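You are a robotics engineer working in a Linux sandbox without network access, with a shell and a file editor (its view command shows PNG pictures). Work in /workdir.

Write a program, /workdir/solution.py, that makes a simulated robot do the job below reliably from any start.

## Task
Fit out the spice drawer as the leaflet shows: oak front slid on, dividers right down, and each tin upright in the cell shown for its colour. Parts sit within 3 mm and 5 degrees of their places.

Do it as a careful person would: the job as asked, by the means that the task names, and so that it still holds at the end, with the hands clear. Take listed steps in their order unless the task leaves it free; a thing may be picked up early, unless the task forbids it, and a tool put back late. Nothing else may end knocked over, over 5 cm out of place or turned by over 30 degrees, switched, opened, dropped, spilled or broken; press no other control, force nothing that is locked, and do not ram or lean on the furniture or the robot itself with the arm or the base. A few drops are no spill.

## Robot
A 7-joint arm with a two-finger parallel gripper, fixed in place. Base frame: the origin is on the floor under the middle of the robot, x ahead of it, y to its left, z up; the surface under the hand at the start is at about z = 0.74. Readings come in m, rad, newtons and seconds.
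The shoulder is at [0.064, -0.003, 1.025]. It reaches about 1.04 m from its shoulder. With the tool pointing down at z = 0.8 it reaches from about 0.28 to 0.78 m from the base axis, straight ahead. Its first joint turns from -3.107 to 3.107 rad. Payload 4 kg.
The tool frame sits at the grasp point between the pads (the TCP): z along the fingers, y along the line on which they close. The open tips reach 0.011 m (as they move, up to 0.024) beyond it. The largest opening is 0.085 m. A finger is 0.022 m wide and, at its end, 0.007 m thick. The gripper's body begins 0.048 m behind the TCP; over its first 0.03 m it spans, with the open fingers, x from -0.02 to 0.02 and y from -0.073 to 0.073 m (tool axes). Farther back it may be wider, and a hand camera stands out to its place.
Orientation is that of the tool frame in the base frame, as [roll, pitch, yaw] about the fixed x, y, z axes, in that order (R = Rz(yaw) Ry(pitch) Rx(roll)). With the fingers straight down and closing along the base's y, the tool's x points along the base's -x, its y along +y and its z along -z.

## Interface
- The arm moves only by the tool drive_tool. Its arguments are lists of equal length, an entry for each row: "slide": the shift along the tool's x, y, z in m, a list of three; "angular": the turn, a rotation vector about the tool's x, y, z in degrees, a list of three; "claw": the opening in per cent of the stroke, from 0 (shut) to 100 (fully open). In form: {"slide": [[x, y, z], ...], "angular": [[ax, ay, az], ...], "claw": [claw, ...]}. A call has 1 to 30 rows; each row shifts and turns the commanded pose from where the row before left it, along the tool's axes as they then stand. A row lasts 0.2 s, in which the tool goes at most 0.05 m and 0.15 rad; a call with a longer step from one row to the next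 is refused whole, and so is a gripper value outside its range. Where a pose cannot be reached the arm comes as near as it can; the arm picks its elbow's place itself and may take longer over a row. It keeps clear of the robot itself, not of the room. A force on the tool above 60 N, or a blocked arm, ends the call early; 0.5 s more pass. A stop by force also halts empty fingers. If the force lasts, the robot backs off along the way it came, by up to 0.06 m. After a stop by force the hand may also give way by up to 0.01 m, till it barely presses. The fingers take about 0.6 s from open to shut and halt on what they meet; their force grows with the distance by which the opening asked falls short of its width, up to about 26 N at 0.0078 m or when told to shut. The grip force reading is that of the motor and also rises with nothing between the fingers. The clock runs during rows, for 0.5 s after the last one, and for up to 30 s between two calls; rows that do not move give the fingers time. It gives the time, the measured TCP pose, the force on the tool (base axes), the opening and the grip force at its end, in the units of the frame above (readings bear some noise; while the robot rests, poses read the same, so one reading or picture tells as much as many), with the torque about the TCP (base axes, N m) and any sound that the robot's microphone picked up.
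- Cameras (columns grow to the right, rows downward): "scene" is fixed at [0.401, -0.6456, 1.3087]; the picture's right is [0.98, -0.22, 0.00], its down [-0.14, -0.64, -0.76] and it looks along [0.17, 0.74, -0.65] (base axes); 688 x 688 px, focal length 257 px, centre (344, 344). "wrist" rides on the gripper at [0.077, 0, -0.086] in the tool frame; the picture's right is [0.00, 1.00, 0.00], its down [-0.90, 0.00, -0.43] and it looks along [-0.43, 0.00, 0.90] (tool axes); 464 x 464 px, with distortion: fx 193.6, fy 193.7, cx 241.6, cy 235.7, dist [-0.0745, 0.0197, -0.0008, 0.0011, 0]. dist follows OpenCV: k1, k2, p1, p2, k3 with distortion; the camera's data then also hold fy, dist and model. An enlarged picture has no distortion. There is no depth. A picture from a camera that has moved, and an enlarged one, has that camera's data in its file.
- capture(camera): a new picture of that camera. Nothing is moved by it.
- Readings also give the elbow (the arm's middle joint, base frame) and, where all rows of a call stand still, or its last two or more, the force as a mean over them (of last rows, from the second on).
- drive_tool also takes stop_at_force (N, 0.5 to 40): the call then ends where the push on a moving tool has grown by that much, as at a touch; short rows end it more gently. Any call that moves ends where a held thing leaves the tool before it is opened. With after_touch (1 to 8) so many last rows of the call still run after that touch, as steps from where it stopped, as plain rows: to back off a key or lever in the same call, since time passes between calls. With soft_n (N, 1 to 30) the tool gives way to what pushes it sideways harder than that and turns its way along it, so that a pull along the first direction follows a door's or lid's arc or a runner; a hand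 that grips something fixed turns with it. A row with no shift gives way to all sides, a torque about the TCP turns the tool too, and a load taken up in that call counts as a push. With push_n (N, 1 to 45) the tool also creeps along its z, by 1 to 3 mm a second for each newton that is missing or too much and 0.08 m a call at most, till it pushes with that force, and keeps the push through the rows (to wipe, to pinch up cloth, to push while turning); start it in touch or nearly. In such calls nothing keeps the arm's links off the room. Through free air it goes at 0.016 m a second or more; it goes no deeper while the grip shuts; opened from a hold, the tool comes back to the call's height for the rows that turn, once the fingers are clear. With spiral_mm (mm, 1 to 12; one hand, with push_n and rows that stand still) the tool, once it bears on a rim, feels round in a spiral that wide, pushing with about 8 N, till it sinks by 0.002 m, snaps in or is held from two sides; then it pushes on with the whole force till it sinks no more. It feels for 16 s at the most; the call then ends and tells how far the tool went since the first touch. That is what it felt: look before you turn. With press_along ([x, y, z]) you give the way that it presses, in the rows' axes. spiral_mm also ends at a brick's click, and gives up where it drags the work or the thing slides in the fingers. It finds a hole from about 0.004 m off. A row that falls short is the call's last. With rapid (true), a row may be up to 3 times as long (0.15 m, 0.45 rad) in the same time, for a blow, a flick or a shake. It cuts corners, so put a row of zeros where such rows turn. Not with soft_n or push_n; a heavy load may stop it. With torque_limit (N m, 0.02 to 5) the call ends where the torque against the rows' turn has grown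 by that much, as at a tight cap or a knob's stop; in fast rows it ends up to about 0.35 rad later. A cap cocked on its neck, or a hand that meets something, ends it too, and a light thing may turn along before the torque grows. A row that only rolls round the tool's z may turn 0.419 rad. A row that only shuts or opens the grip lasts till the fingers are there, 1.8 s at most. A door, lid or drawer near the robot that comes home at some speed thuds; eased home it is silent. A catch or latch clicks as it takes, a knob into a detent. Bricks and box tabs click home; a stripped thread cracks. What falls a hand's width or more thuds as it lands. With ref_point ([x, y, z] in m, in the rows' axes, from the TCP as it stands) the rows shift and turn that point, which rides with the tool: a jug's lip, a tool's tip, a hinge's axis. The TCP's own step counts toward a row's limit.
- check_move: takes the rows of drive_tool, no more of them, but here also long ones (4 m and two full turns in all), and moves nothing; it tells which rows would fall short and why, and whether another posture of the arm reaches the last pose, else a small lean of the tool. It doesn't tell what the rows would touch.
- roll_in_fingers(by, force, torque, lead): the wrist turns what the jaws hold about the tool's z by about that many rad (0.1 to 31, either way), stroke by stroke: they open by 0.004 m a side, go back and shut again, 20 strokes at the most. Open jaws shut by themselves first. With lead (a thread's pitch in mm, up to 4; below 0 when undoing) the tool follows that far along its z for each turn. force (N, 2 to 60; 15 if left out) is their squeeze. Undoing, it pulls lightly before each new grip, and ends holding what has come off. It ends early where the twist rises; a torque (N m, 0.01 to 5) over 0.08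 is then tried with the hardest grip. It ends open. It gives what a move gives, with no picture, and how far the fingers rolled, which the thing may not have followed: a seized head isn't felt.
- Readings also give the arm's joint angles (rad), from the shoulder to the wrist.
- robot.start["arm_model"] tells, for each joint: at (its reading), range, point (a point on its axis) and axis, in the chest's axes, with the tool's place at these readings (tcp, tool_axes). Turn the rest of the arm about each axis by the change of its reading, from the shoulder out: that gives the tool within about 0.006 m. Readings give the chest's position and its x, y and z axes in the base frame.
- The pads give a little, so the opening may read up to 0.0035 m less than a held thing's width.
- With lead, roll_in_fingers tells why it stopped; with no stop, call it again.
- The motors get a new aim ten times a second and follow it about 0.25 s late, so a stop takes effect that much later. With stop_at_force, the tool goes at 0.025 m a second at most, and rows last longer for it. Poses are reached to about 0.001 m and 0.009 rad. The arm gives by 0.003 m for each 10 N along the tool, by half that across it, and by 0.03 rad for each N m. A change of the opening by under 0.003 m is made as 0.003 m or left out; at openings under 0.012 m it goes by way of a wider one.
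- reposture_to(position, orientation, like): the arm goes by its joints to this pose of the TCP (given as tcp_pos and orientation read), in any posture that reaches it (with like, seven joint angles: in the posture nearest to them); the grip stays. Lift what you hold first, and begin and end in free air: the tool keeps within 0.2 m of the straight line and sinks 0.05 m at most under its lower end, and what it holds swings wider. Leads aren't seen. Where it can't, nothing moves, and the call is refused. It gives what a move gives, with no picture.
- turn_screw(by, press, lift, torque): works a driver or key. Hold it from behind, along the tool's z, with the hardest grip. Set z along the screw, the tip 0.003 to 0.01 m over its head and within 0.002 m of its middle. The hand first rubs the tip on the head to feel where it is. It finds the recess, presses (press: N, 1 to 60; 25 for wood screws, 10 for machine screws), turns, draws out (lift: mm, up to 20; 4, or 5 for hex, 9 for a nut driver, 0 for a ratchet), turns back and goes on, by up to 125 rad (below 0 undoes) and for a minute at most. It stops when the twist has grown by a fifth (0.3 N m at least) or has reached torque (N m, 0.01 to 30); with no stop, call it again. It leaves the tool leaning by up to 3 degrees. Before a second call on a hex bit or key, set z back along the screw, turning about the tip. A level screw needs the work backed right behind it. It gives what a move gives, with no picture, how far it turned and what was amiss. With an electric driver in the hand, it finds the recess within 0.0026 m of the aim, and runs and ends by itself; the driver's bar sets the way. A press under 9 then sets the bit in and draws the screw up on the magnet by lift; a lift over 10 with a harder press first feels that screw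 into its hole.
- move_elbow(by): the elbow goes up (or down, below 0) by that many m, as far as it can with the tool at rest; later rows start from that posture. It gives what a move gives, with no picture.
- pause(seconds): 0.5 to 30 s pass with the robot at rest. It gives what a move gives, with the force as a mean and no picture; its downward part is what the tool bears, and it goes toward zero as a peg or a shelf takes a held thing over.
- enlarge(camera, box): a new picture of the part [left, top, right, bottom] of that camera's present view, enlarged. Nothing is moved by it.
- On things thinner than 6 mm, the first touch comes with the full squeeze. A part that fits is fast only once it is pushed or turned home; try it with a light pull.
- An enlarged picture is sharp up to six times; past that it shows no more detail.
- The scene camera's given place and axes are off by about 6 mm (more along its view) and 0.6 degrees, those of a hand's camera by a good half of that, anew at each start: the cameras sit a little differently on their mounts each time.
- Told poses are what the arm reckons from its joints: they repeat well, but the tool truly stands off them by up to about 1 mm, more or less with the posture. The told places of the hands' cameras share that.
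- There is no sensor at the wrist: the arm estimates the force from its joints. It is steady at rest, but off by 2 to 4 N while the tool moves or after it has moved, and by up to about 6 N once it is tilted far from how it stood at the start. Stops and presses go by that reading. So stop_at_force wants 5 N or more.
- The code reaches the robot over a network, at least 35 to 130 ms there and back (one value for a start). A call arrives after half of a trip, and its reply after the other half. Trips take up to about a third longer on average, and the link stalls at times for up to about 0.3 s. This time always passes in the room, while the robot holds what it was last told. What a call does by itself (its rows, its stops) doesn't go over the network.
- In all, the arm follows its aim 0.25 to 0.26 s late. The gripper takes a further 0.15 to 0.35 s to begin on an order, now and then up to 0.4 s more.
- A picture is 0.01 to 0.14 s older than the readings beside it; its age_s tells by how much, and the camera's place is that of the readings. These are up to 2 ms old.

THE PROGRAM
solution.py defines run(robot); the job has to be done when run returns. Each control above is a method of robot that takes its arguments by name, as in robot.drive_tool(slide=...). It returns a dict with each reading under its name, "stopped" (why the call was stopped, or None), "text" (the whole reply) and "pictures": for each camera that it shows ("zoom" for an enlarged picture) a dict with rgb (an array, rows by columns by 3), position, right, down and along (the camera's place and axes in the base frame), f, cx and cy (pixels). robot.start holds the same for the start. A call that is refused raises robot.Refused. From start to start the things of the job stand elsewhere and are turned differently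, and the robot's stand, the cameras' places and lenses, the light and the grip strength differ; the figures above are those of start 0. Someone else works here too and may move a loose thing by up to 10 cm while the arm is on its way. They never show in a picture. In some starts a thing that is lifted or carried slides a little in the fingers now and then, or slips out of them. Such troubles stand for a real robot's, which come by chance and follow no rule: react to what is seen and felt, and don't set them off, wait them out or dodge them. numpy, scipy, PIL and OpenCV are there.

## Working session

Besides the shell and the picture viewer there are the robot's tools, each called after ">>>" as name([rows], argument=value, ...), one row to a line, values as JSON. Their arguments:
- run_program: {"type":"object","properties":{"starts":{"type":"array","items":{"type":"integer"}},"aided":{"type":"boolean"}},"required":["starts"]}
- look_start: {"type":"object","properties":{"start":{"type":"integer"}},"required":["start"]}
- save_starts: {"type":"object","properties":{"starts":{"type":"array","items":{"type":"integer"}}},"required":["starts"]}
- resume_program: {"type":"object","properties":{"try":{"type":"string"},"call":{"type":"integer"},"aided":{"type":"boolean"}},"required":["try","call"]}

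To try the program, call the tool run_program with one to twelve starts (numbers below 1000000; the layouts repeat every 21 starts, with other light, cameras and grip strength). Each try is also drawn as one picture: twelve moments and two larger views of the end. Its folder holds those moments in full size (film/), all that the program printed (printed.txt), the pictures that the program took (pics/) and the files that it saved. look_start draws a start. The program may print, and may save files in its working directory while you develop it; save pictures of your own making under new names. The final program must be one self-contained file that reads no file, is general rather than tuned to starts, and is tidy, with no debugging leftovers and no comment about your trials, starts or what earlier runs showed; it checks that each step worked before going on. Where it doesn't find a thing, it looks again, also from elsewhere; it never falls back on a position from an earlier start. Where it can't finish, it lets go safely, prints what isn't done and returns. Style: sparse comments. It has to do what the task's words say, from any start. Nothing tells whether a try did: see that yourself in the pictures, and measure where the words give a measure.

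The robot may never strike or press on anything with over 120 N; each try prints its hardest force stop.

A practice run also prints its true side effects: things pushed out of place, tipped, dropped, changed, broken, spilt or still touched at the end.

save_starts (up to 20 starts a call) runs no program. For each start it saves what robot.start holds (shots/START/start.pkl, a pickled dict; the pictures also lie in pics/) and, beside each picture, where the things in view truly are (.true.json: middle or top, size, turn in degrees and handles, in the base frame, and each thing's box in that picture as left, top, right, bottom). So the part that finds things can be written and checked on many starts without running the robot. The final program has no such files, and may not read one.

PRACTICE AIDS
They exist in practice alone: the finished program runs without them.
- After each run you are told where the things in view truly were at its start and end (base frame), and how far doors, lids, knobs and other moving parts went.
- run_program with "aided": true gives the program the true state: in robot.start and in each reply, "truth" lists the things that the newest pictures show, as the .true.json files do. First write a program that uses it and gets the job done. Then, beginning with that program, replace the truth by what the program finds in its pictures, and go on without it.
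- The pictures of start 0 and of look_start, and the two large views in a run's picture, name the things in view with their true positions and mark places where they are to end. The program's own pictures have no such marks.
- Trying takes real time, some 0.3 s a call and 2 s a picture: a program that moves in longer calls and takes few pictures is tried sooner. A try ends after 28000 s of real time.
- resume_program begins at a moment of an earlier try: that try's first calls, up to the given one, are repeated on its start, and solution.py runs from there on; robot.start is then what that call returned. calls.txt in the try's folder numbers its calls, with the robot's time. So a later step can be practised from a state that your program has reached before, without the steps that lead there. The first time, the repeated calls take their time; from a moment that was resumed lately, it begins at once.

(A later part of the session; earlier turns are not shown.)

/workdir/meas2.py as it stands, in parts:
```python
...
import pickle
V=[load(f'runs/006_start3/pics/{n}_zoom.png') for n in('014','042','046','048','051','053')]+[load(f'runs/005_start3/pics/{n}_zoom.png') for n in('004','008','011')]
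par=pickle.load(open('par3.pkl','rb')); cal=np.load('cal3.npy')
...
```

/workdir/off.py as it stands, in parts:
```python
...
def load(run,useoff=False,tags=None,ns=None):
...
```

>>> run_program(starts=[83,105,106,108,109,110,111,112,113,114,116,117])

```text
start 83: the program ran to its end; ended at 725 s after 409 calls; force stops 0; side effects: none; picture: runs/050_start83/film.png
truly, at the start (base frame, m): oak drawer front middle [0.684, -0.375, 0.786], turned 8.0 degrees; long divider middle [0.781, -0.06, 0.767], turned -89.0 degrees; short divider middle [0.705, -0.137, 0.767], turned -89.0 degrees; short divider middle [0.704, 0.015, 0.767], turned -89.0 degrees; short divider middle [0.743, -0.136, 0.767], turned -89.0 degrees; short divider middle [0.742, 0.016, 0.767], turned -89.0 degrees; cinnamon tin middle [0.618, 0.237, 0.782], turned -140.0 degrees; paprika tin middle [0.515, 0.119, 0.782], turned -75.0 degrees; turmeric tin middle [0.482, -0.427, 0.782], turned -17.0 degrees; thyme tin middle [0.704, 0.125, 0.782], turned -89.0 degrees; cloves tin middle [0.421, 0.169, 0.782], turned 157.0 degrees; ginger tin middle [0.707, -0.245, 0.782], turned -91.0 degrees; poppy seeds tin middle [0.74, 0.194, 0.782], turned -90.0 degrees; mace tin middle [0.612, 0.105, 0.782], turned -81.0 degrees; nutmeg tin middle [0.604, -0.349, 0.782], turned -61.0 degrees; juniper tin middle [0.429, -0.338, 0.782], turned -31.0 degrees
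truly, at the end (base frame, m): oak drawer front middle [0.568, -0.28, 0.787], turned -90.0 degrees; long divider middle [0.568, -0.113, 0.769], turned 90.0 degrees; short divider middle [0.569, -0.023, 0.769], turned 180.0 degrees; short divider middle [0.569, -0.203, 0.769], turned 180.0 degrees; short divider middle [0.569, -0.143, 0.769], turned 180.0 degrees; short divider middle [0.569, -0.083, 0.769], turned 180.0 degrees; cinnamon tin middle [0.599, 0.005, 0.789], turned -118.0 degrees; paprika tin middle [0.598, -0.054, 0.789], turned -122.0 degrees; turmeric tin middle [0.599, -0.114, 0.789], turned -17.0 degrees; thyme tin middle [0.598, -0.174, 0.789], turned -145.0 degrees; cloves tin middle [0.599, -0.233, 0.789], turned 87.0 degrees; ginger tin middle [0.539, 0.008, 0.789], turned -26.0 degrees; poppy seeds tin middle [0.538, -0.054, 0.789], turned -151.0 degrees; mace tin middle [0.537, -0.113, 0.789], turned -136.0 degrees; nutmeg tin middle [0.538, -0.174, 0.789], turned -58.0 degrees; juniper tin middle [0.537, -0.233, 0.789], turned -34.0 degrees
paprika tin: the tin slipped out of the fingers
The drawer is fitted out.

start 105: the program ran to its end; ended at 1030 s after 581 calls; force stops 0; side effects: none; picture: runs/050_start105/film.png
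truly, at the start (base frame, m): oak drawer front middle [0.751, -0.314, 0.786], turned 14.0 degrees; long divider middle [0.785, -0.006, 0.767], turned -85.0 degrees; short divider middle [0.715, -0.088, 0.767], turned -85.0 degrees; short divider middle [0.703, 0.063, 0.767], turned -85.0 degrees; short divider middle [0.753, -0.085, 0.767], turned -85.0 degrees; short divider middle [0.741, 0.066, 0.767], turned -85.0 degrees; cinnamon tin middle [0.505, 0.166, 0.782], turned -154.0 degrees; paprika tin middle [0.388, 0.165, 0.782], turned 8.0 degrees; turmeric tin middle [0.42, -0.275, 0.782], turned -114.0 degrees; thyme tin middle [0.71, 0.175, 0.782], turned -78.0 degrees; cloves tin middle [0.566, 0.255, 0.782], turned 50.0 degrees; ginger tin middle [0.635, -0.302, 0.782], turned 130.0 degrees; poppy seeds tin middle [0.746, 0.271, 0.782], turned -94.0 degrees; mace tin middle [0.594, 0.148, 0.782], turned -100.0 degrees; nutmeg tin middle [0.597, -0.395, 0.782], turned -82.0 degrees; juniper tin middle [0.528, -0.283, 0.782], turned -68.0 degrees
truly, at the end (base frame, m): oak drawer front middle [0.544, -0.301, 0.787], turned -94.0 degrees; long divider middle [0.556, -0.136, 0.769], turned 86.0 degrees; short divider middle [0.553, -0.166, 0.769], turned 176.0 degrees; short divider middle [0.559, -0.106, 0.769], turned 176.0 degrees; short divider middle [0.563, -0.046, 0.769], turned 176.0 degrees; short divider middle [0.55, -0.225, 0.769], turned 176.0 degrees; cinnamon tin middle [0.594, -0.016, 0.789], turned -133.0 degrees; paprika tin middle [0.591, -0.077, 0.789], turned 22.0 degrees; turmeric tin middle [0.585, -0.139, 0.789], turned -120.0 degrees; thyme tin middle [0.582, -0.198, 0.789], turned -106.0 degrees; cloves tin middle [0.578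, -0.258, 0.789], turned -26.0 degrees; ginger tin middle [0.536, -0.013, 0.789], turned -102.0 degrees; poppy seeds tin middle [0.53, -0.074, 0.789], turned -165.0 degrees; mace tin middle [0.526, -0.133, 0.789], turned 149.0 degrees; nutmeg tin middle [0.521, -0.193, 0.789], turned -94.0 degrees; juniper tin middle [0.517, -0.253, 0.789], turned 2.0 degrees
short divider 1: the short divider slipped out of the fingers
thyme tin: the tin is no longer where it was
thyme tin: the drawer is no longer where it was
mace tin: the tin slipped out of the fingers
The drawer is fitted out.

start 106: the program ran to its end; ended at 711 s after 408 calls; force stops 0; side effects: none; picture: runs/050_start106/film.png
truly, at the start (base frame, m): oak drawer front middle [0.721, -0.293, 0.786], turned -35.0 degrees; long divider middle [0.786, 0.022, 0.767], turned -95.0 degrees; short divider middle [0.703, -0.046, 0.767], turned -95.0 degrees; short divider middle [0.718, 0.105, 0.767], turned -95.0 degrees; short divider middle [0.741, -0.05, 0.767], turned -95.0 degrees; short divider middle [0.755, 0.102, 0.767], turned -95.0 degrees; cinnamon tin middle [0.639, 0.317, 0.782], turned -157.0 degrees; paprika tin middle [0.412, 0.111, 0.782], turned 94.0 degrees; turmeric tin middle [0.403, -0.364, 0.782], turned -152.0 degrees; thyme tin middle [0.698, 0.233, 0.782], turned -60.0 degrees; cloves tin middle [0.517, 0.221, 0.782], turned -60.0 degrees; ginger tin middle [0.703, -0.161, 0.782], turned -151.0 degrees; poppy seeds tin middle [0.768, 0.318, 0.782], turned -139.0 degrees; mace tin middle [0.613, 0.213, 0.782], turned -81.0 degrees; nutmeg tin middle [0.551, -0.28, 0.782], turned -40.0 degrees; juniper tin middle [0.44, -0.218, 0.782], turned -62.0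 degrees
truly, at the end (base frame, m): oak drawer front middle [0.57, -0.179, 0.787], turned -90.0 degrees; long divider middle [0.57, -0.012, 0.769], turned 90.0 degrees; short divider middle [0.57, 0.079, 0.769], turned 180.0 degrees; short divider middle [0.57, -0.102, 0.769], turned 180.0 degrees; short divider middle [0.57, 0.018, 0.769], turned 180.0 degrees; short divider middle [0.57, -0.042, 0.769], turned 180.0 degrees; cinnamon tin middle [0.601, 0.109, 0.789], turned -141.0 degrees; paprika tin middle [0.601, 0.048, 0.789], turned 121.0 degrees; turmeric tin middle [0.6, -0.013, 0.789], turned -148.0 degrees; thyme tin middle [0.6, -0.072, 0.789], turned -126.0 degrees; cloves tin middle [0.6, -0.132, 0.789], turned -129.0 degrees; ginger tin middle [0.54, 0.11, 0.789], turned -90.0 degrees; poppy seeds tin middle [0.54, 0.049, 0.789], turned -111.0 degrees; mace tin middle [0.539, -0.011, 0.789], turned -147.0 degrees; nutmeg tin middle [0.54, -0.071, 0.789], turned -55.0 degrees; juniper tin middle [0.539, -0.132, 0.789], turned -92.0 degrees
poppy seed tin: the tin is no longer where it was
The drawer is fitted out.

start 108: the program ran to its end; ended at 672 s after 389 calls; force stops 0; side effects: none; picture: runs/050_start108/film.png
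truly, at the start (base frame, m): oak drawer front middle [0.753, -0.295, 0.786], turned 37.0 degrees; long divider middle [0.766, 0.046, 0.767], turned -94.0 degrees; short divider middle [0.685, -0.024, 0.767], turned -94.0 degrees; short divider middle [0.695, 0.127, 0.767], turned -94.0 degrees; short divider middle [0.723, -0.027, 0.767], turned -94.0 degrees; short divider middle [0.733, 0.125, 0.767], turned -94.0 degrees; cinnamon tin middle [0.608, 0.315, 0.782], turned -124.0 degrees; paprika tin middle [0.538, 0.208, 0.782], turned -90.0 degrees; turmeric tin middle [0.429, -0.255, 0.782], turned -84.0 degrees; thyme tin middle [0.702, 0.233, 0.782], turned -74.0 degrees; cloves tin middle [0.464, 0.339, 0.782], turned -37.0 degrees; ginger tin middle [0.615, -0.238, 0.782], turned -102.0 degrees; poppy seeds tin middle [0.683, 0.316, 0.782], turned -94.0 degrees; mace tin middle [0.624, 0.22, 0.782], turned -92.0 degrees; nutmeg tin middle [0.603, -0.365, 0.782], turned -94.0 degrees; juniper tin middle [0.509, -0.292, 0.782], turned -33.0 degrees
truly, at the end (base frame, m): oak drawer front middle [0.569, -0.173, 0.787], turned -90.0 degrees; long divider middle [0.568, -0.006, 0.769], turned 90.0 degrees; short divider middle [0.568, 0.024, 0.769], turned -180.0 degrees; short divider middle [0.568, 0.085, 0.769], turned -180.0 degrees; short divider middle [0.569, -0.036, 0.769], turned -180.0 degrees; short divider middle [0.568, -0.096, 0.769], turned 180.0 degrees; cinnamon tin middle [0.598, 0.116, 0.789], turned -108.0 degrees; paprika tin middle [0.598, 0.054, 0.789], turned -83.0 degrees; turmeric tin middle [0.598, -0.004, 0.789], turned -83.0 degrees; thyme tin middle [0.599, -0.066, 0.789], turned -139.0 degrees; cloves tin middle [0.599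, -0.124, 0.789], turned -122.0 degrees; ginger tin middle [0.537, 0.114, 0.789], turned -4.0 degrees; poppy seeds tin middle [0.538, 0.055, 0.789], turned -76.0 degrees; mace tin middle [0.538, -0.006, 0.789], turned -159.0 degrees; nutmeg tin middle [0.538, -0.066, 0.789], turned -104.0 degrees; juniper tin middle [0.539, -0.126, 0.789], turned -46.0 degrees
turmeric tin: the tin is no longer where it was
The drawer is fitted out.

start 109: the program ran to its end; ended at 713 s after 393 calls; force stops 0; side effects: none; picture: runs/050_start109/film.png
truly, at the start (base frame, m): oak drawer front middle [0.739, -0.37, 0.786], turned -16.0 degrees; long divider middle [0.768, -0.081, 0.767], turned -91.0 degrees; short divider middle [0.691, -0.156, 0.767], turned -91.0 degrees; short divider middle [0.693, -0.004, 0.767], turned -91.0 degrees; short divider middle [0.729, -0.157, 0.767], turned -91.0 degrees; short divider middle [0.731, -0.005, 0.767], turned -91.0 degrees; cinnamon tin middle [0.687, 0.218, 0.782], turned -113.0 degrees; paprika tin middle [0.571, 0.102, 0.782], turned -134.0 degrees; turmeric tin middle [0.494, -0.435, 0.782], turned 55.0 degrees; thyme tin middle [0.753, 0.119, 0.782], turned -48.0 degrees; cloves tin middle [0.601, 0.215, 0.782], turned -58.0 degrees; ginger tin middle [0.631, -0.339, 0.782], turned -132.0 degrees; poppy seeds tin middle [0.767, 0.205, 0.782], turned -15.0 degrees; mace tin middle [0.667, 0.129, 0.782], turned -70.0 degrees; nutmeg tin middle [0.595, -0.436, 0.782], turned -50.0 degrees; juniper tin middle [0.504, -0.352, 0.782], turned -145.0 degrees
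truly, at the end (base frame, m): oak drawer front middle [0.565, -0.276, 0.787], turned -90.0 degrees; long divider middle [0.565, -0.109, 0.769], turned 90.0 degrees; short divider middle [0.565, -0.019, 0.769], turned -180.0 degrees; short divider middle [0.565, -0.199, 0.769], turned -180.0 degrees; short divider middle [0.564, -0.139, 0.769], turned -180.0 degrees; short divider middle [0.565, -0.079, 0.769], turned -180.0 degrees; cinnamon tin middle [0.594, 0.011, 0.789], turned -87.0 degrees; paprika tin middle [0.594, -0.049, 0.789], turned 140.0 degrees; turmeric tin middle [0.594, -0.107, 0.789], turned 55.0 degrees; thyme tin middle [0.595, -0.169, 0.789], turned -103.0 degrees; cloves tin middle [0.595, -0.228, 0.789], turned -126.0 degrees; ginger tin middle [0.534, 0.011, 0.789], turned -26.0 degrees; poppy seeds tin middle [0.534, -0.049, 0.789], turned -72.0 degrees; mace tin middle [0.535, -0.109, 0.789], turned -127.0 degrees; nutmeg tin middle [0.534, -0.168, 0.789], turned -54.0 degrees; juniper tin middle [0.534, -0.228, 0.789], turned -151.0 degrees
The drawer is fitted out.

start 110: the program ran to its end; ended at 664 s after 368 calls; force stops 0; side effects: none; picture: runs/050_start110/film.png
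truly, at the start (base frame, m): oak drawer front middle [0.757, -0.377, 0.786], turned -4.0 degrees; long divider middle [0.774, -0.068, 0.767], turned -79.0 degrees; short divider middle [0.715, -0.157, 0.767], turned -79.0 degrees; short divider middle [0.685, -0.008, 0.767], turned -79.0 degrees; short divider middle [0.752, -0.15, 0.767], turned -79.0 degrees; short divider middle [0.722, -0.001, 0.767], turned -79.0 degrees; cinnamon tin middle [0.634, 0.244, 0.782], turned -95.0 degrees; paprika tin middle [0.395, 0.049, 0.782], turned -102.0 degrees; turmeric tin middle [0.491, -0.484, 0.782], turned -70.0 degrees; thyme tin middle [0.743, 0.135, 0.782], turned -82.0 degrees; cloves tin middle [0.564, 0.212, 0.782], turned -87.0 degrees; ginger tin middle [0.687, -0.316, 0.782], turned -126.0 degrees; poppy seeds tin middle [0.713, 0.226, 0.782], turned -77.0 degrees; mace tin middle [0.632, 0.127, 0.782], turned -87.0 degrees; nutmeg tin middle [0.694, -0.397, 0.782], turned -82.0 degrees; juniper tin middle [0.491, -0.405, 0.782], turned -87.0 degrees
truly, at the end (base frame, m): oak drawer front middle [0.569, -0.279, 0.787], turned -90.0 degrees; long divider middle [0.569, -0.112, 0.769], turned 90.0 degrees; short divider middle [0.569, -0.202, 0.769], turned 180.0 degrees; short divider middle [0.569, -0.022, 0.769], turned 180.0 degrees; short divider middle [0.568, -0.142, 0.769], turned 180.0 degrees; short divider middle [0.569, -0.082, 0.769], turned -180.0 degrees; cinnamon tin middle [0.599, 0.008, 0.789], turned -74.0 degrees; paprika tin middle [0.599, -0.053, 0.789], turned -155.0 degrees; turmeric tin middle [0.599, -0.112, 0.789], turned -67.0 degrees; thyme tin middle [0.599, -0.172, 0.789], turned -138.0 degrees; cloves tin middle [0.598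, -0.232, 0.789], turned -155.0 degrees; ginger tin middle [0.539, 0.008, 0.789], turned -55.0 degrees; poppy seeds tin middle [0.539, -0.051, 0.789], turned -141.0 degrees; mace tin middle [0.538, -0.112, 0.789], turned -144.0 degrees; nutmeg tin middle [0.538, -0.172, 0.789], turned -95.0 degrees; juniper tin middle [0.538, -0.232, 0.789], turned -88.0 degrees
The drawer is fitted out.

start 111: the program ran to its end; ended at 702 s after 394 calls; force stops 0; side effects: none; picture: runs/050_start111/film.png
truly, at the start (base frame, m): oak drawer front middle [0.795, -0.247, 0.786], turned -3.0 degrees; long divider middle [0.764, 0.026, 0.767], turned -79.0 degrees; short divider middle [0.704, -0.063, 0.767], turned -79.0 degrees; short divider middle [0.675, 0.086, 0.767], turned -79.0 degrees; short divider middle [0.742, -0.056, 0.767], turned -79.0 degrees; short divider middle [0.712, 0.093, 0.767], turned -79.0 degrees; cinnamon tin middle [0.614, 0.318, 0.782], turned -120.0 degrees; paprika tin middle [0.561, 0.217, 0.782], turned -96.0 degrees; turmeric tin middle [0.42, -0.277, 0.782], turned -130.0 degrees; thyme tin middle [0.722, 0.225, 0.782], turned -70.0 degrees; cloves tin middle [0.422, 0.247, 0.782], turned -65.0 degrees; ginger tin middle [0.615, -0.231, 0.782], turned -133.0 degrees; poppy seeds tin middle [0.713, 0.325, 0.782], turned -132.0 degrees; mace tin middle [0.637, 0.222, 0.782], turned -105.0 degrees; nutmeg tin middle [0.556, -0.365, 0.782], turned -49.0 degrees; juniper tin middle [0.397, -0.165, 0.782], turned 106.0 degrees
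truly, at the end (base frame, m): oak drawer front middle [0.574, -0.177, 0.787], turned -90.0 degrees; long divider middle [0.573, -0.01, 0.769], turned -90.0 degrees; short divider middle [0.573, 0.079, 0.769], turned -180.0 degrees; short divider middle [0.573, -0.1, 0.769], turned 180.0 degrees; short divider middle [0.573, 0.019, 0.769], turned -180.0 degrees; short divider middle [0.573, -0.04, 0.769], turned -180.0 degrees; cinnamon tin middle [0.605, 0.11, 0.789], turned -106.0 degrees; paprika tin middle [0.605, 0.05, 0.789], turned -74.0 degrees; turmeric tin middle [0.604, -0.012, 0.789], turned -138.0 degrees; thyme tin middle [0.604, -0.071, 0.789], turned -134.0 degrees; cloves tin middle [0.604, -0.131, 0.789], turned -144.0 degrees; ginger tin middle [0.544, 0.111, 0.789], turned -6.0 degrees; poppy seeds tin middle [0.544, 0.05, 0.789], turned -114.0 degrees; mace tin middle [0.543, -0.011, 0.789], turned -172.0 degrees; nutmeg tin middle [0.543, -0.071, 0.789], turned -58.0 degrees; juniper tin middle [0.544, -0.131, 0.789], turned 73.0 degrees
juniper tin: the tin is no longer where it was
The drawer is fitted out.

start 112: the program ran to its end; ended at 672 s after 389 calls; force stops 0; side effects: none; picture: runs/050_start112/film.png
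truly, at the start (base frame, m): oak drawer front middle [0.698, -0.365, 0.786], turned 13.0 degrees; long divider middle [0.793, -0.048, 0.767], turned -91.0 degrees; short divider middle [0.716, -0.122, 0.767], turned -91.0 degrees; short divider middle [0.719, 0.03, 0.767], turned -91.0 degrees; short divider middle [0.754, -0.123, 0.767], turned -91.0 degrees; short divider middle [0.757, 0.029, 0.767], turned -91.0 degrees; cinnamon tin middle [0.614, 0.286, 0.782], turned -131.0 degrees; paprika tin middle [0.52, 0.169, 0.782], turned -74.0 degrees; turmeric tin middle [0.43, -0.26, 0.782], turned -96.0 degrees; thyme tin middle [0.708, 0.159, 0.782], turned -66.0 degrees; cloves tin middle [0.431, 0.187, 0.782], turned 85.0 degrees; ginger tin middle [0.628, -0.302, 0.782], turned -100.0 degrees; poppy seeds tin middle [0.71, 0.257, 0.782], turned -122.0 degrees; mace tin middle [0.62, 0.165, 0.782], turned -84.0 degrees; nutmeg tin middle [0.484, -0.418, 0.782], turned 26.0 degrees; juniper tin middle [0.506, -0.302, 0.782], turned -27.0 degrees
truly, at the end (base frame, m): oak drawer front middle [0.568, -0.226, 0.787], turned -90.0 degrees; long divider middle [0.568, -0.059, 0.769], turned 90.0 degrees; short divider middle [0.568, -0.088, 0.769], turned -180.0 degrees; short divider middle [0.568, 0.031, 0.769], turned -180.0 degrees; short divider middle [0.568, -0.028, 0.769], turned -180.0 degrees; short divider middle [0.568, -0.149, 0.769], turned -180.0 degrees; cinnamon tin middle [0.597, 0.061, 0.789], turned -114.0 degrees; paprika tin middle [0.597, 0.001, 0.789], turned -49.0 degrees; turmeric tin middle [0.597, -0.059, 0.789], turned -105.0 degrees; thyme tin middle [0.598, -0.119, 0.789], turned -124.0 degrees; cloves tin middle [0.598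, -0.179, 0.789], turned 3.0 degrees; ginger tin middle [0.538, 0.06, 0.789], turned -27.0 degrees; poppy seeds tin middle [0.538, 0.001, 0.789], turned 171.0 degrees; mace tin middle [0.537, -0.059, 0.789], turned -145.0 degrees; nutmeg tin middle [0.537, -0.119, 0.789], turned 26.0 degrees; juniper tin middle [0.538, -0.179, 0.789], turned -38.0 degrees
cloves tin: the tin is no longer where it was
The drawer is fitted out.

start 113: the program ran to its end; ended at 1061 s after 552 calls; force stops 0; side effects: none; picture: runs/050_start113/film.png
truly, at the start (base frame, m): oak drawer front middle [0.705, -0.363, 0.786], turned -11.0 degrees; long divider middle [0.751, -0.07, 0.767], turned -91.0 degrees; short divider middle [0.674, -0.145, 0.767], turned -91.0 degrees; short divider middle [0.676, 0.007, 0.767], turned -91.0 degrees; short divider middle [0.712, -0.145, 0.767], turned -91.0 degrees; short divider middle [0.714, 0.007, 0.767], turned -91.0 degrees; cinnamon tin middle [0.507, 0.109, 0.782], turned -135.0 degrees; paprika tin middle [0.442, 0.016, 0.782], turned -68.0 degrees; turmeric tin middle [0.433, -0.444, 0.782], turned -73.0 degrees; thyme tin middle [0.743, 0.126, 0.782], turned -99.0 degrees; cloves tin middle [0.486, 0.195, 0.782], turned -24.0 degrees; ginger tin middle [0.615, -0.37, 0.782], turned -104.0 degrees; poppy seeds tin middle [0.706, 0.223, 0.782], turned -118.0 degrees; mace tin middle [0.624, 0.106, 0.782], turned -77.0 degrees; nutmeg tin middle [0.537, -0.418, 0.782], turned -70.0 degrees; juniper tin middle [0.461, -0.316, 0.782], turned -88.0 degrees
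truly, at the end (base frame, m): oak drawer front middle [0.572, -0.28, 0.787], turned -90.0 degrees; long divider middle [0.572, -0.113, 0.769], turned 90.0 degrees; short divider middle [0.572, -0.203, 0.769], turned 180.0 degrees; short divider middle [0.572, -0.143, 0.769], turned 180.0 degrees; short divider middle [0.572, -0.023, 0.769], turned 180.0 degrees; short divider middle [0.572, -0.083, 0.769], turned -180.0 degrees; cinnamon tin middle [0.604, 0.007, 0.789], turned -104.0 degrees; paprika tin middle [0.603, -0.054, 0.789], turned -116.0 degrees; turmeric tin middle [0.602, -0.113, 0.789], turned -68.0 degrees; thyme tin middle [0.602, -0.174, 0.789], turned -154.0 degrees; cloves tin middle [0.603, -0.233, 0.789], turned -94.0 degrees; ginger tin middle [0.543, 0.008, 0.789], turned -36.0 degrees; poppy seeds tin middle [0.542, -0.054, 0.789], turned 179.0 degrees; mace tin middle [0.543, -0.114, 0.789], turned -132.0 degrees; nutmeg tin middle [0.542, -0.173, 0.789], turned -71.0 degrees; juniper tin middle [0.542, -0.233, 0.789], turned -140.0 degrees
short divider 2: the short divider slipped out of the fingers
short divider 2: the short divider slipped out of the fingers
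ginger tin: the tin slipped out of the fingers
ginger tin: something is in the way of the tin
The drawer is fitted out.

start 114: the program ran to its end; ended at 664 s after 373 calls; force stops 0; side effects: none; picture: runs/050_start114/film.png
truly, at the start (base frame, m): oak drawer front middle [0.729, -0.35, 0.786], turned -20.0 degrees; long divider middle [0.75, -0.034, 0.767], turned -91.0 degrees; short divider middle [0.673, -0.109, 0.767], turned -91.0 degrees; short divider middle [0.676, 0.043, 0.767], turned -91.0 degrees; short divider middle [0.711, -0.11, 0.767], turned -91.0 degrees; short divider middle [0.714, 0.042, 0.767], turned -91.0 degrees; cinnamon tin middle [0.622, 0.288, 0.782], turned -140.0 degrees; paprika tin middle [0.52, 0.169, 0.782], turned -78.0 degrees; turmeric tin middle [0.42, -0.336, 0.782], turned -106.0 degrees; thyme tin middle [0.714, 0.177, 0.782], turned -92.0 degrees; cloves tin middle [0.461, 0.287, 0.782], turned -58.0 degrees; ginger tin middle [0.635, -0.313, 0.782], turned -176.0 degrees; poppy seeds tin middle [0.723, 0.289, 0.782], turned -113.0 degrees; mace tin middle [0.62, 0.181, 0.782], turned -116.0 degrees; nutmeg tin middle [0.604, -0.428, 0.782], turned 25.0 degrees; juniper tin middle [0.547, -0.329, 0.782], turned -53.0 degrees
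truly, at the end (base frame, m): oak drawer front middle [0.572, -0.224, 0.787], turned -90.0 degrees; long divider middle [0.573, -0.057, 0.769], turned 90.0 degrees; short divider middle [0.572, -0.147, 0.769], turned 180.0 degrees; short divider middle [0.573, -0.087, 0.769], turned 180.0 degrees; short divider middle [0.573, 0.033, 0.769], turned 180.0 degrees; short divider middle [0.573, -0.027, 0.769], turned 180.0 degrees; cinnamon tin middle [0.605, 0.064, 0.789], turned -123.0 degrees; paprika tin middle [0.604, 0.004, 0.789], turned -54.0 degrees; turmeric tin middle [0.604, -0.058, 0.789], turned -109.0 degrees; thyme tin middle [0.603, -0.118, 0.789], turned -152.0 degrees; cloves tin middle [0.603, -0.177, 0.789], turned -139.0 degrees; ginger tin middle [0.544, 0.065, 0.789], turned -103.0 degrees; poppy seeds tin middle [0.543, 0.004, 0.789], turned -92.0 degrees; mace tin middle [0.543, -0.057, 0.789], turned -180.0 degrees; nutmeg tin middle [0.542, -0.117, 0.789], turned 18.0 degrees; juniper tin middle [0.542, -0.177, 0.789], turned -65.0 degrees
The drawer is fitted out.

start 116: the program ran to its end; ended at 682 s after 395 calls; force stops 0; side effects: none; picture: runs/050_start116/film.png
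truly, at the start (base frame, m): oak drawer front middle [0.736, -0.18, 0.786], turned -29.0 degrees; long divider middle [0.755, 0.119, 0.767], turned -93.0 degrees; short divider middle [0.675, 0.047, 0.767], turned -93.0 degrees; short divider middle [0.683, 0.199, 0.767], turned -93.0 degrees; short divider middle [0.713, 0.045, 0.767], turned -93.0 degrees; short divider middle [0.721, 0.197, 0.767], turned -93.0 degrees; cinnamon tin middle [0.628, 0.447, 0.782], turned -123.0 degrees; paprika tin middle [0.434, 0.32, 0.782], turned -112.0 degrees; turmeric tin middle [0.466, -0.254, 0.782], turned -113.0 degrees; thyme tin middle [0.718, 0.318, 0.782], turned -45.0 degrees; cloves tin middle [0.512, 0.412, 0.782], turned -22.0 degrees; ginger tin middle [0.634, -0.135, 0.782], turned -137.0 degrees; poppy seeds tin middle [0.715, 0.453, 0.782], turned -136.0 degrees; mace tin middle [0.612, 0.287, 0.782], turned -91.0 degrees; nutmeg tin middle [0.588, -0.226, 0.782], turned -47.0 degrees; juniper tin middle [0.435, -0.033, 0.782], turned -20.0 degrees
truly, at the end (base frame, m): oak drawer front middle [0.569, -0.08, 0.787], turned -90.0 degrees; long divider middle [0.57, 0.087, 0.769], turned -90.0 degrees; short divider middle [0.569, 0.057, 0.769], turned 180.0 degrees; short divider middle [0.569, 0.177, 0.769], turned 180.0 degrees; short divider middle [0.57, -0.003, 0.769], turned -180.0 degrees; short divider middle [0.569, 0.117, 0.769], turned 180.0 degrees; cinnamon tin middle [0.6, 0.206, 0.789], turned -116.0 degrees; paprika tin middle [0.6, 0.146, 0.789], turned -108.0 degrees; turmeric tin middle [0.601, 0.086, 0.789], turned -36.0 degrees; thyme tin middle [0.6, 0.026, 0.789], turned -25.0 degrees; cloves tin middle [0.599, -0.034, 0.789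], turned -110.0 degrees; ginger tin middle [0.54, 0.208, 0.789], turned -34.0 degrees; poppy seeds tin middle [0.539, 0.147, 0.789], turned -126.0 degrees; mace tin middle [0.539, 0.087, 0.789], turned -119.0 degrees; nutmeg tin middle [0.539, 0.027, 0.789], turned 21.0 degrees; juniper tin middle [0.538, -0.034, 0.789], turned -60.0 degrees
The drawer is fitted out.

start 117: the program ran to its end; ended at 705 s after 388 calls; force stops 0; side effects: none; picture: runs/050_start117/film.png
truly, at the start (base frame, m): oak drawer front middle [0.704, -0.428, 0.786], turned -3.0 degrees; long divider middle [0.779, -0.141, 0.767], turned -83.0 degrees; short divider middle [0.713, -0.226, 0.767], turned -83.0 degrees; short divider middle [0.695, -0.075, 0.767], turned -83.0 degrees; short divider middle [0.751, -0.221, 0.767], turned -83.0 degrees; short divider middle [0.732, -0.07, 0.767], turned -83.0 degrees; cinnamon tin middle [0.488, 0.058, 0.782], turned -96.0 degrees; paprika tin middle [0.425, -0.026, 0.782], turned -81.0 degrees; turmeric tin middle [0.517, -0.544, 0.782], turned -107.0 degrees; thyme tin middle [0.686, 0.069, 0.782], turned -65.0 degrees; cloves tin middle [0.599, 0.18, 0.782], turned -89.0 degrees; ginger tin middle [0.641, -0.369, 0.782], turned -170.0 degrees; poppy seeds tin middle [0.753, 0.144, 0.782], turned 99.0 degrees; mace tin middle [0.608, 0.085, 0.782], turned -90.0 degrees; nutmeg tin middle [0.572, -0.451, 0.782], turned -69.0 degrees; juniper tin middle [0.462, -0.417, 0.782], turned -54.0 degrees
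truly, at the end (base frame, m): oak drawer front middle [0.568, -0.33, 0.787], turned -90.0 degrees; long divider middle [0.568, -0.162, 0.769], turned 90.0 degrees; short divider middle [0.568, -0.192, 0.769], turned -180.0 degrees; short divider middle [0.567, -0.072, 0.769], turned -180.0 degrees; short divider middle [0.568, -0.252, 0.769], turned -180.0 degrees; short divider middle [0.568, -0.132, 0.769], turned -180.0 degrees; cinnamon tin middle [0.597, -0.043, 0.789], turned -149.0 degrees; paprika tin middle [0.597, -0.103, 0.789], turned -122.0 degrees; turmeric tin middle [0.598, -0.163, 0.789], turned -102.0 degrees; thyme tin middle [0.598, -0.221, 0.789], turned -115.0 degrees; cloves tin middle [0.597, -0.282, 0.789], turned -152.0 degrees; ginger tin middle [0.537, -0.043, 0.789], turned -152.0 degrees; poppy seeds tin middle [0.537, -0.102, 0.789], turned 42.0 degrees; mace tin middle [0.537, -0.162, 0.789], turned -143.0 degrees; nutmeg tin middle [0.538, -0.222, 0.789], turned -73.0 degrees; juniper tin middle [0.538, -0.282, 0.789], turned -52.0 degrees
The drawer is fitted out.
```

View /workdir/runs/050_start105/film.png

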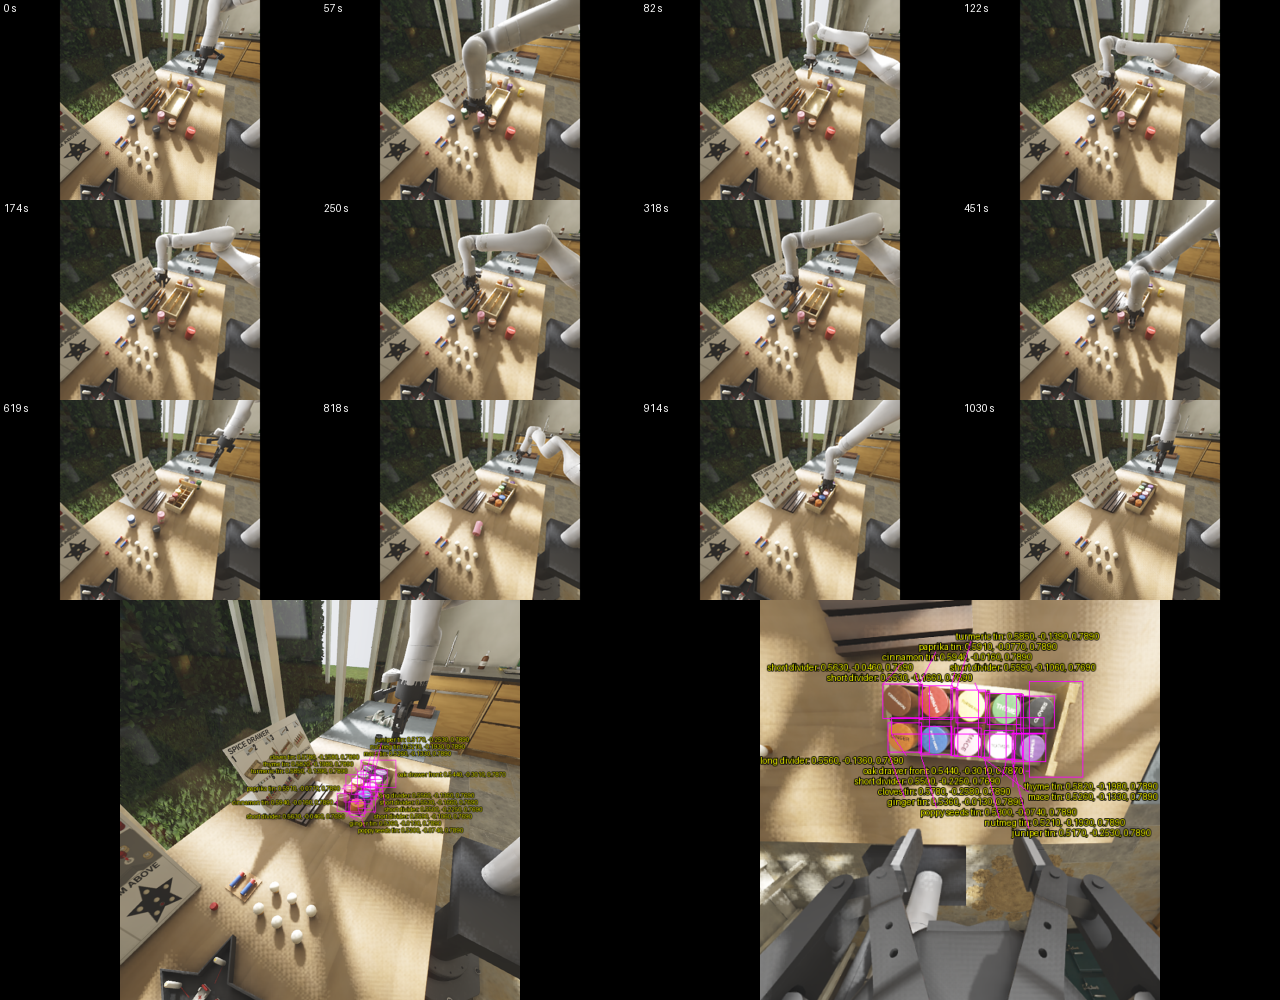

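```bash
cd /workdir; cp solution.py final_050.py; cat runs/050_start105/printed.txt; grep -n reposture runs/050_start105/calls.txt; ls runs/050_start105/pics | grep png | sed 's/_zoom.png//' | tr '\n' ' '; ls runs/050_start105 runs/050_start105/film; cat runs/050_start105/pics/005_zoom.json | head -c 600
```

```text
short divider 1: the short divider slipped out of the fingers
thyme tin: the tin is no longer where it was
thyme tin: the drawer is no longer where it was
mace tin: the tin slipped out of the fingers
The drawer is fitted out.
3:3 12.9 s reposture_to
94:94 193.9 s reposture_to
287:287 545.5 s reposture_to
330:330 616.4 s reposture_to
439:439 794.3 s reposture_to
000_scene.png 000_wrist.png 005 007 009 012 014 016 019 021 024 026 029 031 034 036 039 042 043 052 054 058 072 074 075 084 088 101 103 104 119 121 123 125 127 130 132 134 137 139 141 145 147 149 152 154 156 158 159 167 170 182 184 185 193 196 207 209 210 218 221 232 234 235 243 246 257 259 260 268 271 276 284 286 287 294 297 303 305 306 313 316 322 324 329 331 333 335 337 339 342 344 346 348 350 352 353 361 364 374 377 379 381 383 385 387 389 391 393 395 397 400 401 408 411 416 418 419 427 430 435 437 438 445 449 454 456 457 464 467 473 475 476 488 490 492 494 496 498 500 502 505 507 509 511 513 515 529 531 533 535 536 543 546 552 554 555 562 565 570 572 573 581 584 589 591 593 595 597 604 611 619 621 623 625 627 629 631 633 runs/050_start105:
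calls.txt
film
film.png
pics
printed.txt
solution.py

runs/050_start105/film:
00_0s.png
01_57s.png
02_82s.png
03_122s.png
04_174s.png
05_250s.png
06_318s.png
07_451s.png
08_619s.png
09_818s.png
10_914s.png
11_1030s.png
{"position": [0.4701, -0.4982, 1.1806], "right": [0.0003, -1.0, 0.0029], "down": [-0.9726, 0.0003, 0.2328], "along": [-0.2328, -0.0028, -0.9726], "f": 289.0, "cx": 230.9, "cy": 354.1, "age_s": 0.041}
```

```bash
cd /workdir && python3 - <<'E'
import cv2,numpy as np,json
ns=('324','329','335','346','348','352','353','361','364','381','391','401')
ims=[]
for n in ns:
    im=cv2.resize(cv2.imread(f'runs/050_start105/pics/{n}_zoom.png'),(330,330)); p=json.load(open(f'runs/050_start105/pics/{n}_zoom.json'))['position']
    cv2.putText(im,n+' '+str(np.round(p,2)),(4,14),0,0.45,(0,255,255),1); ims.append(im)
cv2.imwrite('/tmp/a.png',np.vstack([np.hstack(ims[i:i+4]) for i in (0,4,8)]))
E
sed -n '280,330p' runs/050_start105/calls.txt | tr '\n' ';'
```

```text
280 535.6 s drive_tool;281 535.7 s enlarge;282 538.3 s drive_tool;283 538.4 s enlarge;284 539.4 s drive_tool;285 540.5 s drive_tool;286 542.1 s drive_tool;287 545.5 s reposture_to;288 545.5 s enlarge;289 547.8 s drive_tool;290 547.9 s enlarge;291 550.0 s drive_tool;292 550.1 s enlarge;293 552.4 s drive_tool;294 552.4 s enlarge;295 554.1 s drive_tool;296 554.2 s enlarge;297 556.5 s drive_tool;298 556.5 s enlarge;299 558.5 s drive_tool;300 558.5 s enlarge;301 561.3 s drive_tool;302 561.3 s enlarge;303 566.1 s drive_tool;304 566.1 s enlarge;305 570.7 s drive_tool;306 570.7 s enlarge;307 574.4 s drive_tool;308 574.5 s enlarge;309 578.6 s drive_tool;310 578.7 s enlarge;311 578.8 s enlarge;312 580.1 s drive_tool;313 583.2 s drive_tool;314 584.0 s drive_tool;315 586.6 s drive_tool;316 587.9 s drive_tool;317 589.5 s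 drive_tool;318 589.5 s enlarge;319 592.7 s drive_tool;320 593.5 s drive_tool;321 593.5 s enlarge;322 599.0 s drive_tool;323 603.6 s drive_tool;324 606.0 s drive_tool;325 608.1 s drive_tool;326 609.3 s drive_tool;327 610.3 s drive_tool;328 611.6 s drive_tool;329 613.4 s drive_tool;330 616.4 s reposture_to;
```

View /tmp/a.png

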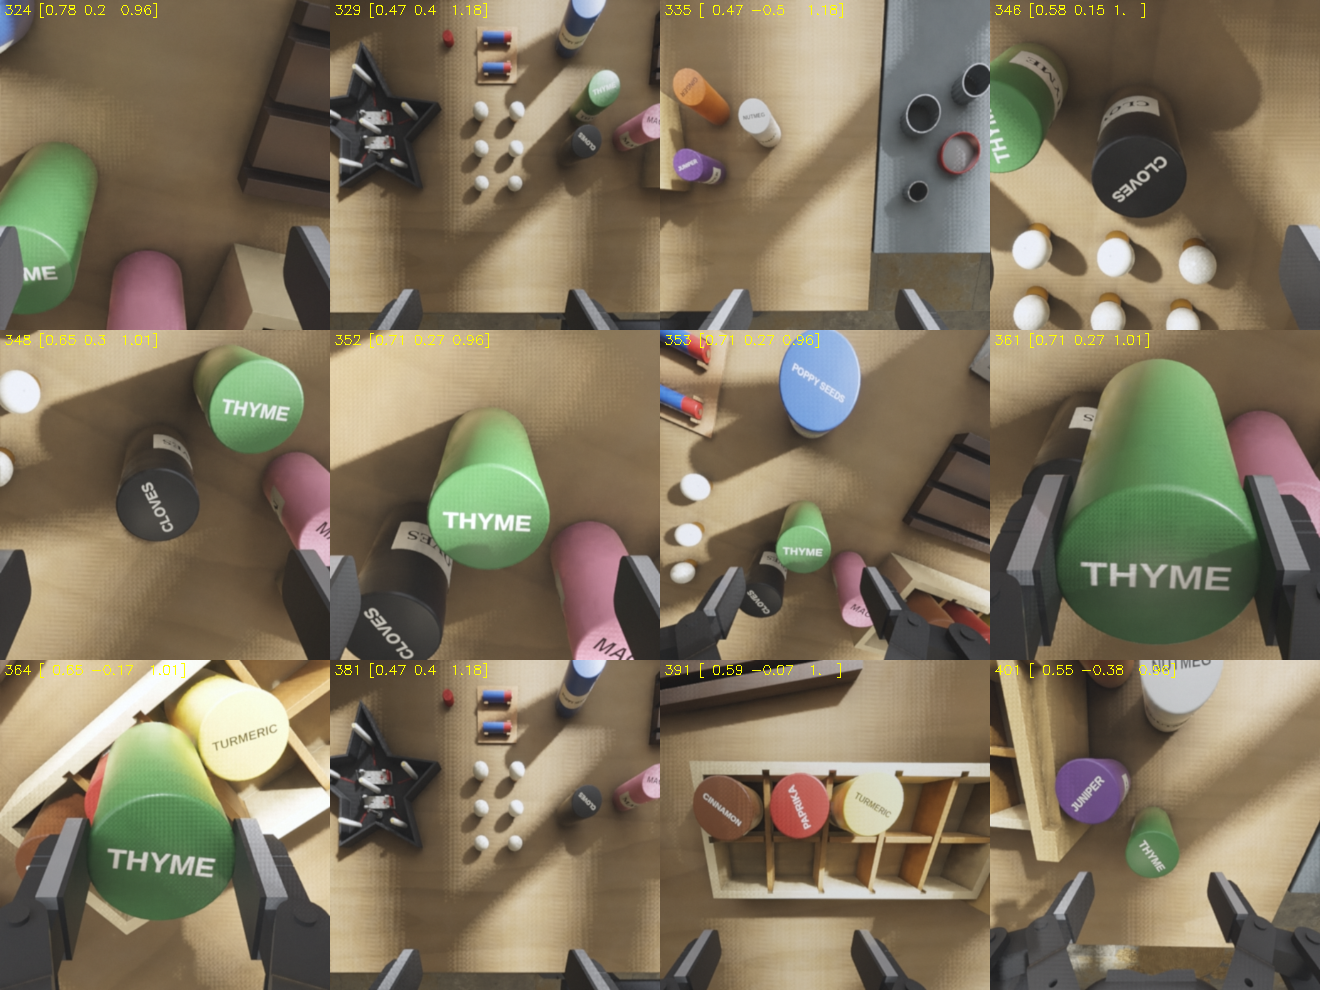

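```bash
cd /workdir && cat > solution.py <<'E'
import numpy as np
def show(r, tag):
    print(tag, r['t'], r['tcp_pos'], r['orientation'], 'F', r['ft_force'], 'w', r['width'], r.get('stopped'))
    for t in r.get('truth') or []:
        if any(k in t['name'] for k in ('thyme', 'box', 'cinnamon', 'juniper', 'ginger', 'paprika')):
            print('   ', t['name'], t['centre'], t.get('foot_top_z'), t.get('tilt'))
def run(robot):
    show(robot.start, 'start')
    show(robot.capture(camera='scene'), 'scene')
E
echo ok
```

```text
ok
```

>>> resume_program(try="050_start105", call=318, aided=true)

```text
start 105: the program crashed; ended at 590 s after 1 calls; force stops 0; side effects: sd thyme is still touched; picture: runs/051_start105/film.png
truly, at the start (base frame, m): oak drawer front middle [0.751, -0.314, 0.786], turned 14.0 degrees; long divider middle [0.785, -0.006, 0.767], turned -85.0 degrees; short divider middle [0.715, -0.088, 0.767], turned -85.0 degrees; short divider middle [0.703, 0.063, 0.767], turned -85.0 degrees; short divider middle [0.753, -0.085, 0.767], turned -85.0 degrees; short divider middle [0.741, 0.066, 0.767], turned -85.0 degrees; cinnamon tin middle [0.505, 0.166, 0.782], turned -154.0 degrees; paprika tin middle [0.388, 0.165, 0.782], turned 8.0 degrees; turmeric tin middle [0.42, -0.275, 0.782], turned -114.0 degrees; thyme tin middle [0.71, 0.175, 0.782], turned -78.0 degrees; cloves tin middle [0.566, 0.255, 0.782], turned 50.0 degrees; ginger tin middle [0.635, -0.302, 0.782], turned 130.0 degrees; poppy seeds tin middle [0.746, 0.271, 0.782], turned -94.0 degrees; mace tin middle [0.594, 0.148, 0.782], turned -100.0 degrees; nutmeg tin middle [0.597, -0.395, 0.782], turned -82.0 degrees; juniper tin middle [0.528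, -0.283, 0.782], turned -68.0 degrees
truly, at the end (base frame, m): oak drawer front middle [0.57, -0.222, 0.787], turned -90.0 degrees; long divider middle [0.57, -0.056, 0.769], turned 90.0 degrees; short divider middle [0.57, -0.086, 0.769], turned 180.0 degrees; short divider middle [0.57, -0.025, 0.769], turned 180.0 degrees; short divider middle [0.57, 0.035, 0.769], turned 180.0 degrees; short divider middle [0.57, -0.146, 0.769], turned 180.0 degrees; cinnamon tin middle [0.599, 0.066, 0.789], turned -129.0 degrees; paprika tin middle [0.6, 0.005, 0.789], turned 27.0 degrees; turmeric tin middle [0.6, -0.056, 0.789], turned -122.0 degrees; thyme tin middle [0.637, 0.236, 0.891], turned -71.0 degrees; cloves tin middle [0.566, 0.255, 0.782], turned 50.0 degrees; ginger tin middle [0.635, -0.302, 0.782], turned 130.0 degrees; poppy seeds tin middle [0.746, 0.271, 0.782], turned -94.0 degrees; mace tin middle [0.594, 0.148, 0.782], turned -100.0 degrees; nutmeg tin middle [0.597, -0.395, 0.782], turned -82.0 degrees; juniper tin middle [0.528, -0.283, 0.782], turned -68.0 degrees
start 589.5 [0.6369, 0.2367, 0.9283] [-3.14, 0.0, 0.387] F [-0.5, 1.9, -1.0] w 0.048 None
    cinnamon tin [0.599, 0.066, 0.789] [0.747, 0.832] 0
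    paprika tin [0.6, 0.005, 0.789] [0.747, 0.832] 0
    thyme tin [0.637, 0.236, 0.891] [0.849, 0.934] 0
    ginger tin [0.635, -0.302, 0.782] [0.74, 0.825] 0
    juniper tin [0.528, -0.283, 0.782] [0.74, 0.825] 0
Traceback (most recent call last):
  File "solution.py", line 9, in run
    show(robot.capture(camera='scene'), 'scene')
    ~~~~^^^^^^^^^^^^^^^^^^^^^^^^^^^^^^^^^^^^^^^^
  File "solution.py", line 3, in show
    print(tag, r['t'], r['tcp_pos'], r['orientation'], 'F', r['ft_force'], 'w', r['width'], r.get('stopped'))
               ~^^^^^
KeyError: 't'
```

```bash
cd /workdir && sed -i "s/    show(robot.capture(camera='scene'), 'scene')/    robot.capture(camera='scene'); robot.capture(camera='wrist')/" solution.py
```

```text
(no output)
```

>>> resume_program(try="050_start105", call=319, aided=true)

```text
start 105: the program ran to its end; ended at 593 s after 2 calls; force stops 0; side effects: sd thyme is still touched; picture: runs/052_start105/film.png
truly, at the start (base frame, m): oak drawer front middle [0.751, -0.314, 0.786], turned 14.0 degrees; long divider middle [0.785, -0.006, 0.767], turned -85.0 degrees; short divider middle [0.715, -0.088, 0.767], turned -85.0 degrees; short divider middle [0.703, 0.063, 0.767], turned -85.0 degrees; short divider middle [0.753, -0.085, 0.767], turned -85.0 degrees; short divider middle [0.741, 0.066, 0.767], turned -85.0 degrees; cinnamon tin middle [0.505, 0.166, 0.782], turned -154.0 degrees; paprika tin middle [0.388, 0.165, 0.782], turned 8.0 degrees; turmeric tin middle [0.42, -0.275, 0.782], turned -114.0 degrees; thyme tin middle [0.71, 0.175, 0.782], turned -78.0 degrees; cloves tin middle [0.566, 0.255, 0.782], turned 50.0 degrees; ginger tin middle [0.635, -0.302, 0.782], turned 130.0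 degrees; poppy seeds tin middle [0.746, 0.271, 0.782], turned -94.0 degrees; mace tin middle [0.594, 0.148, 0.782], turned -100.0 degrees; nutmeg tin middle [0.597, -0.395, 0.782], turned -82.0 degrees; juniper tin middle [0.528, -0.283, 0.782], turned -68.0 degrees
truly, at the end (base frame, m): oak drawer front middle [0.544, -0.301, 0.787], turned -94.0 degrees; long divider middle [0.556, -0.136, 0.769], turned 86.0 degrees; short divider middle [0.554, -0.166, 0.769], turned 176.0 degrees; short divider middle [0.559, -0.105, 0.769], turned 176.0 degrees; short divider middle [0.563, -0.046, 0.769], turned 176.0 degrees; short divider middle [0.55, -0.225, 0.769], turned 176.0 degrees; cinnamon tin middle [0.594, -0.016, 0.789], turned -133.0 degrees; paprika tin middle [0.591, -0.077, 0.789], turned 22.0 degrees; turmeric tin middle [0.583, -0.142, 0.793], turned -121.0 degrees; thyme tin middle [0.6, -0.11, 0.875], turned -144.0 degrees; cloves tin middle [0.566, 0.255, 0.782], turned 50.0 degrees; ginger tin middle [0.631, -0.338, 0.783], turned 142.0 degrees; poppy seeds tin middle [0.746, 0.271, 0.782], turned -94.0 degrees; mace tin middle [0.594, 0.148, 0.782], turned -100.0 degrees; nutmeg tin middle [0.597, -0.395, 0.782], turned -82.0 degrees; juniper tin middle [0.522, -0.333, 0.782], turned -45.0 degrees
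start 592.7 [0.601, -0.1145, 0.929] [-3.131, 0.0, -0.788] F [-1.1, 3.5, -0.6] w 0.0475 None
    cinnamon tin [0.594, -0.016, 0.789] [0.747, 0.832] 0
    paprika tin [0.591, -0.077, 0.789] [0.747, 0.832] 0
    thyme tin [0.6, -0.11, 0.875] [0.83, 0.921] 6
    ginger tin [0.631, -0.338, 0.783] [0.74, 0.825] 0
    juniper tin [0.522, -0.333, 0.782] [0.74, 0.825] 0
```

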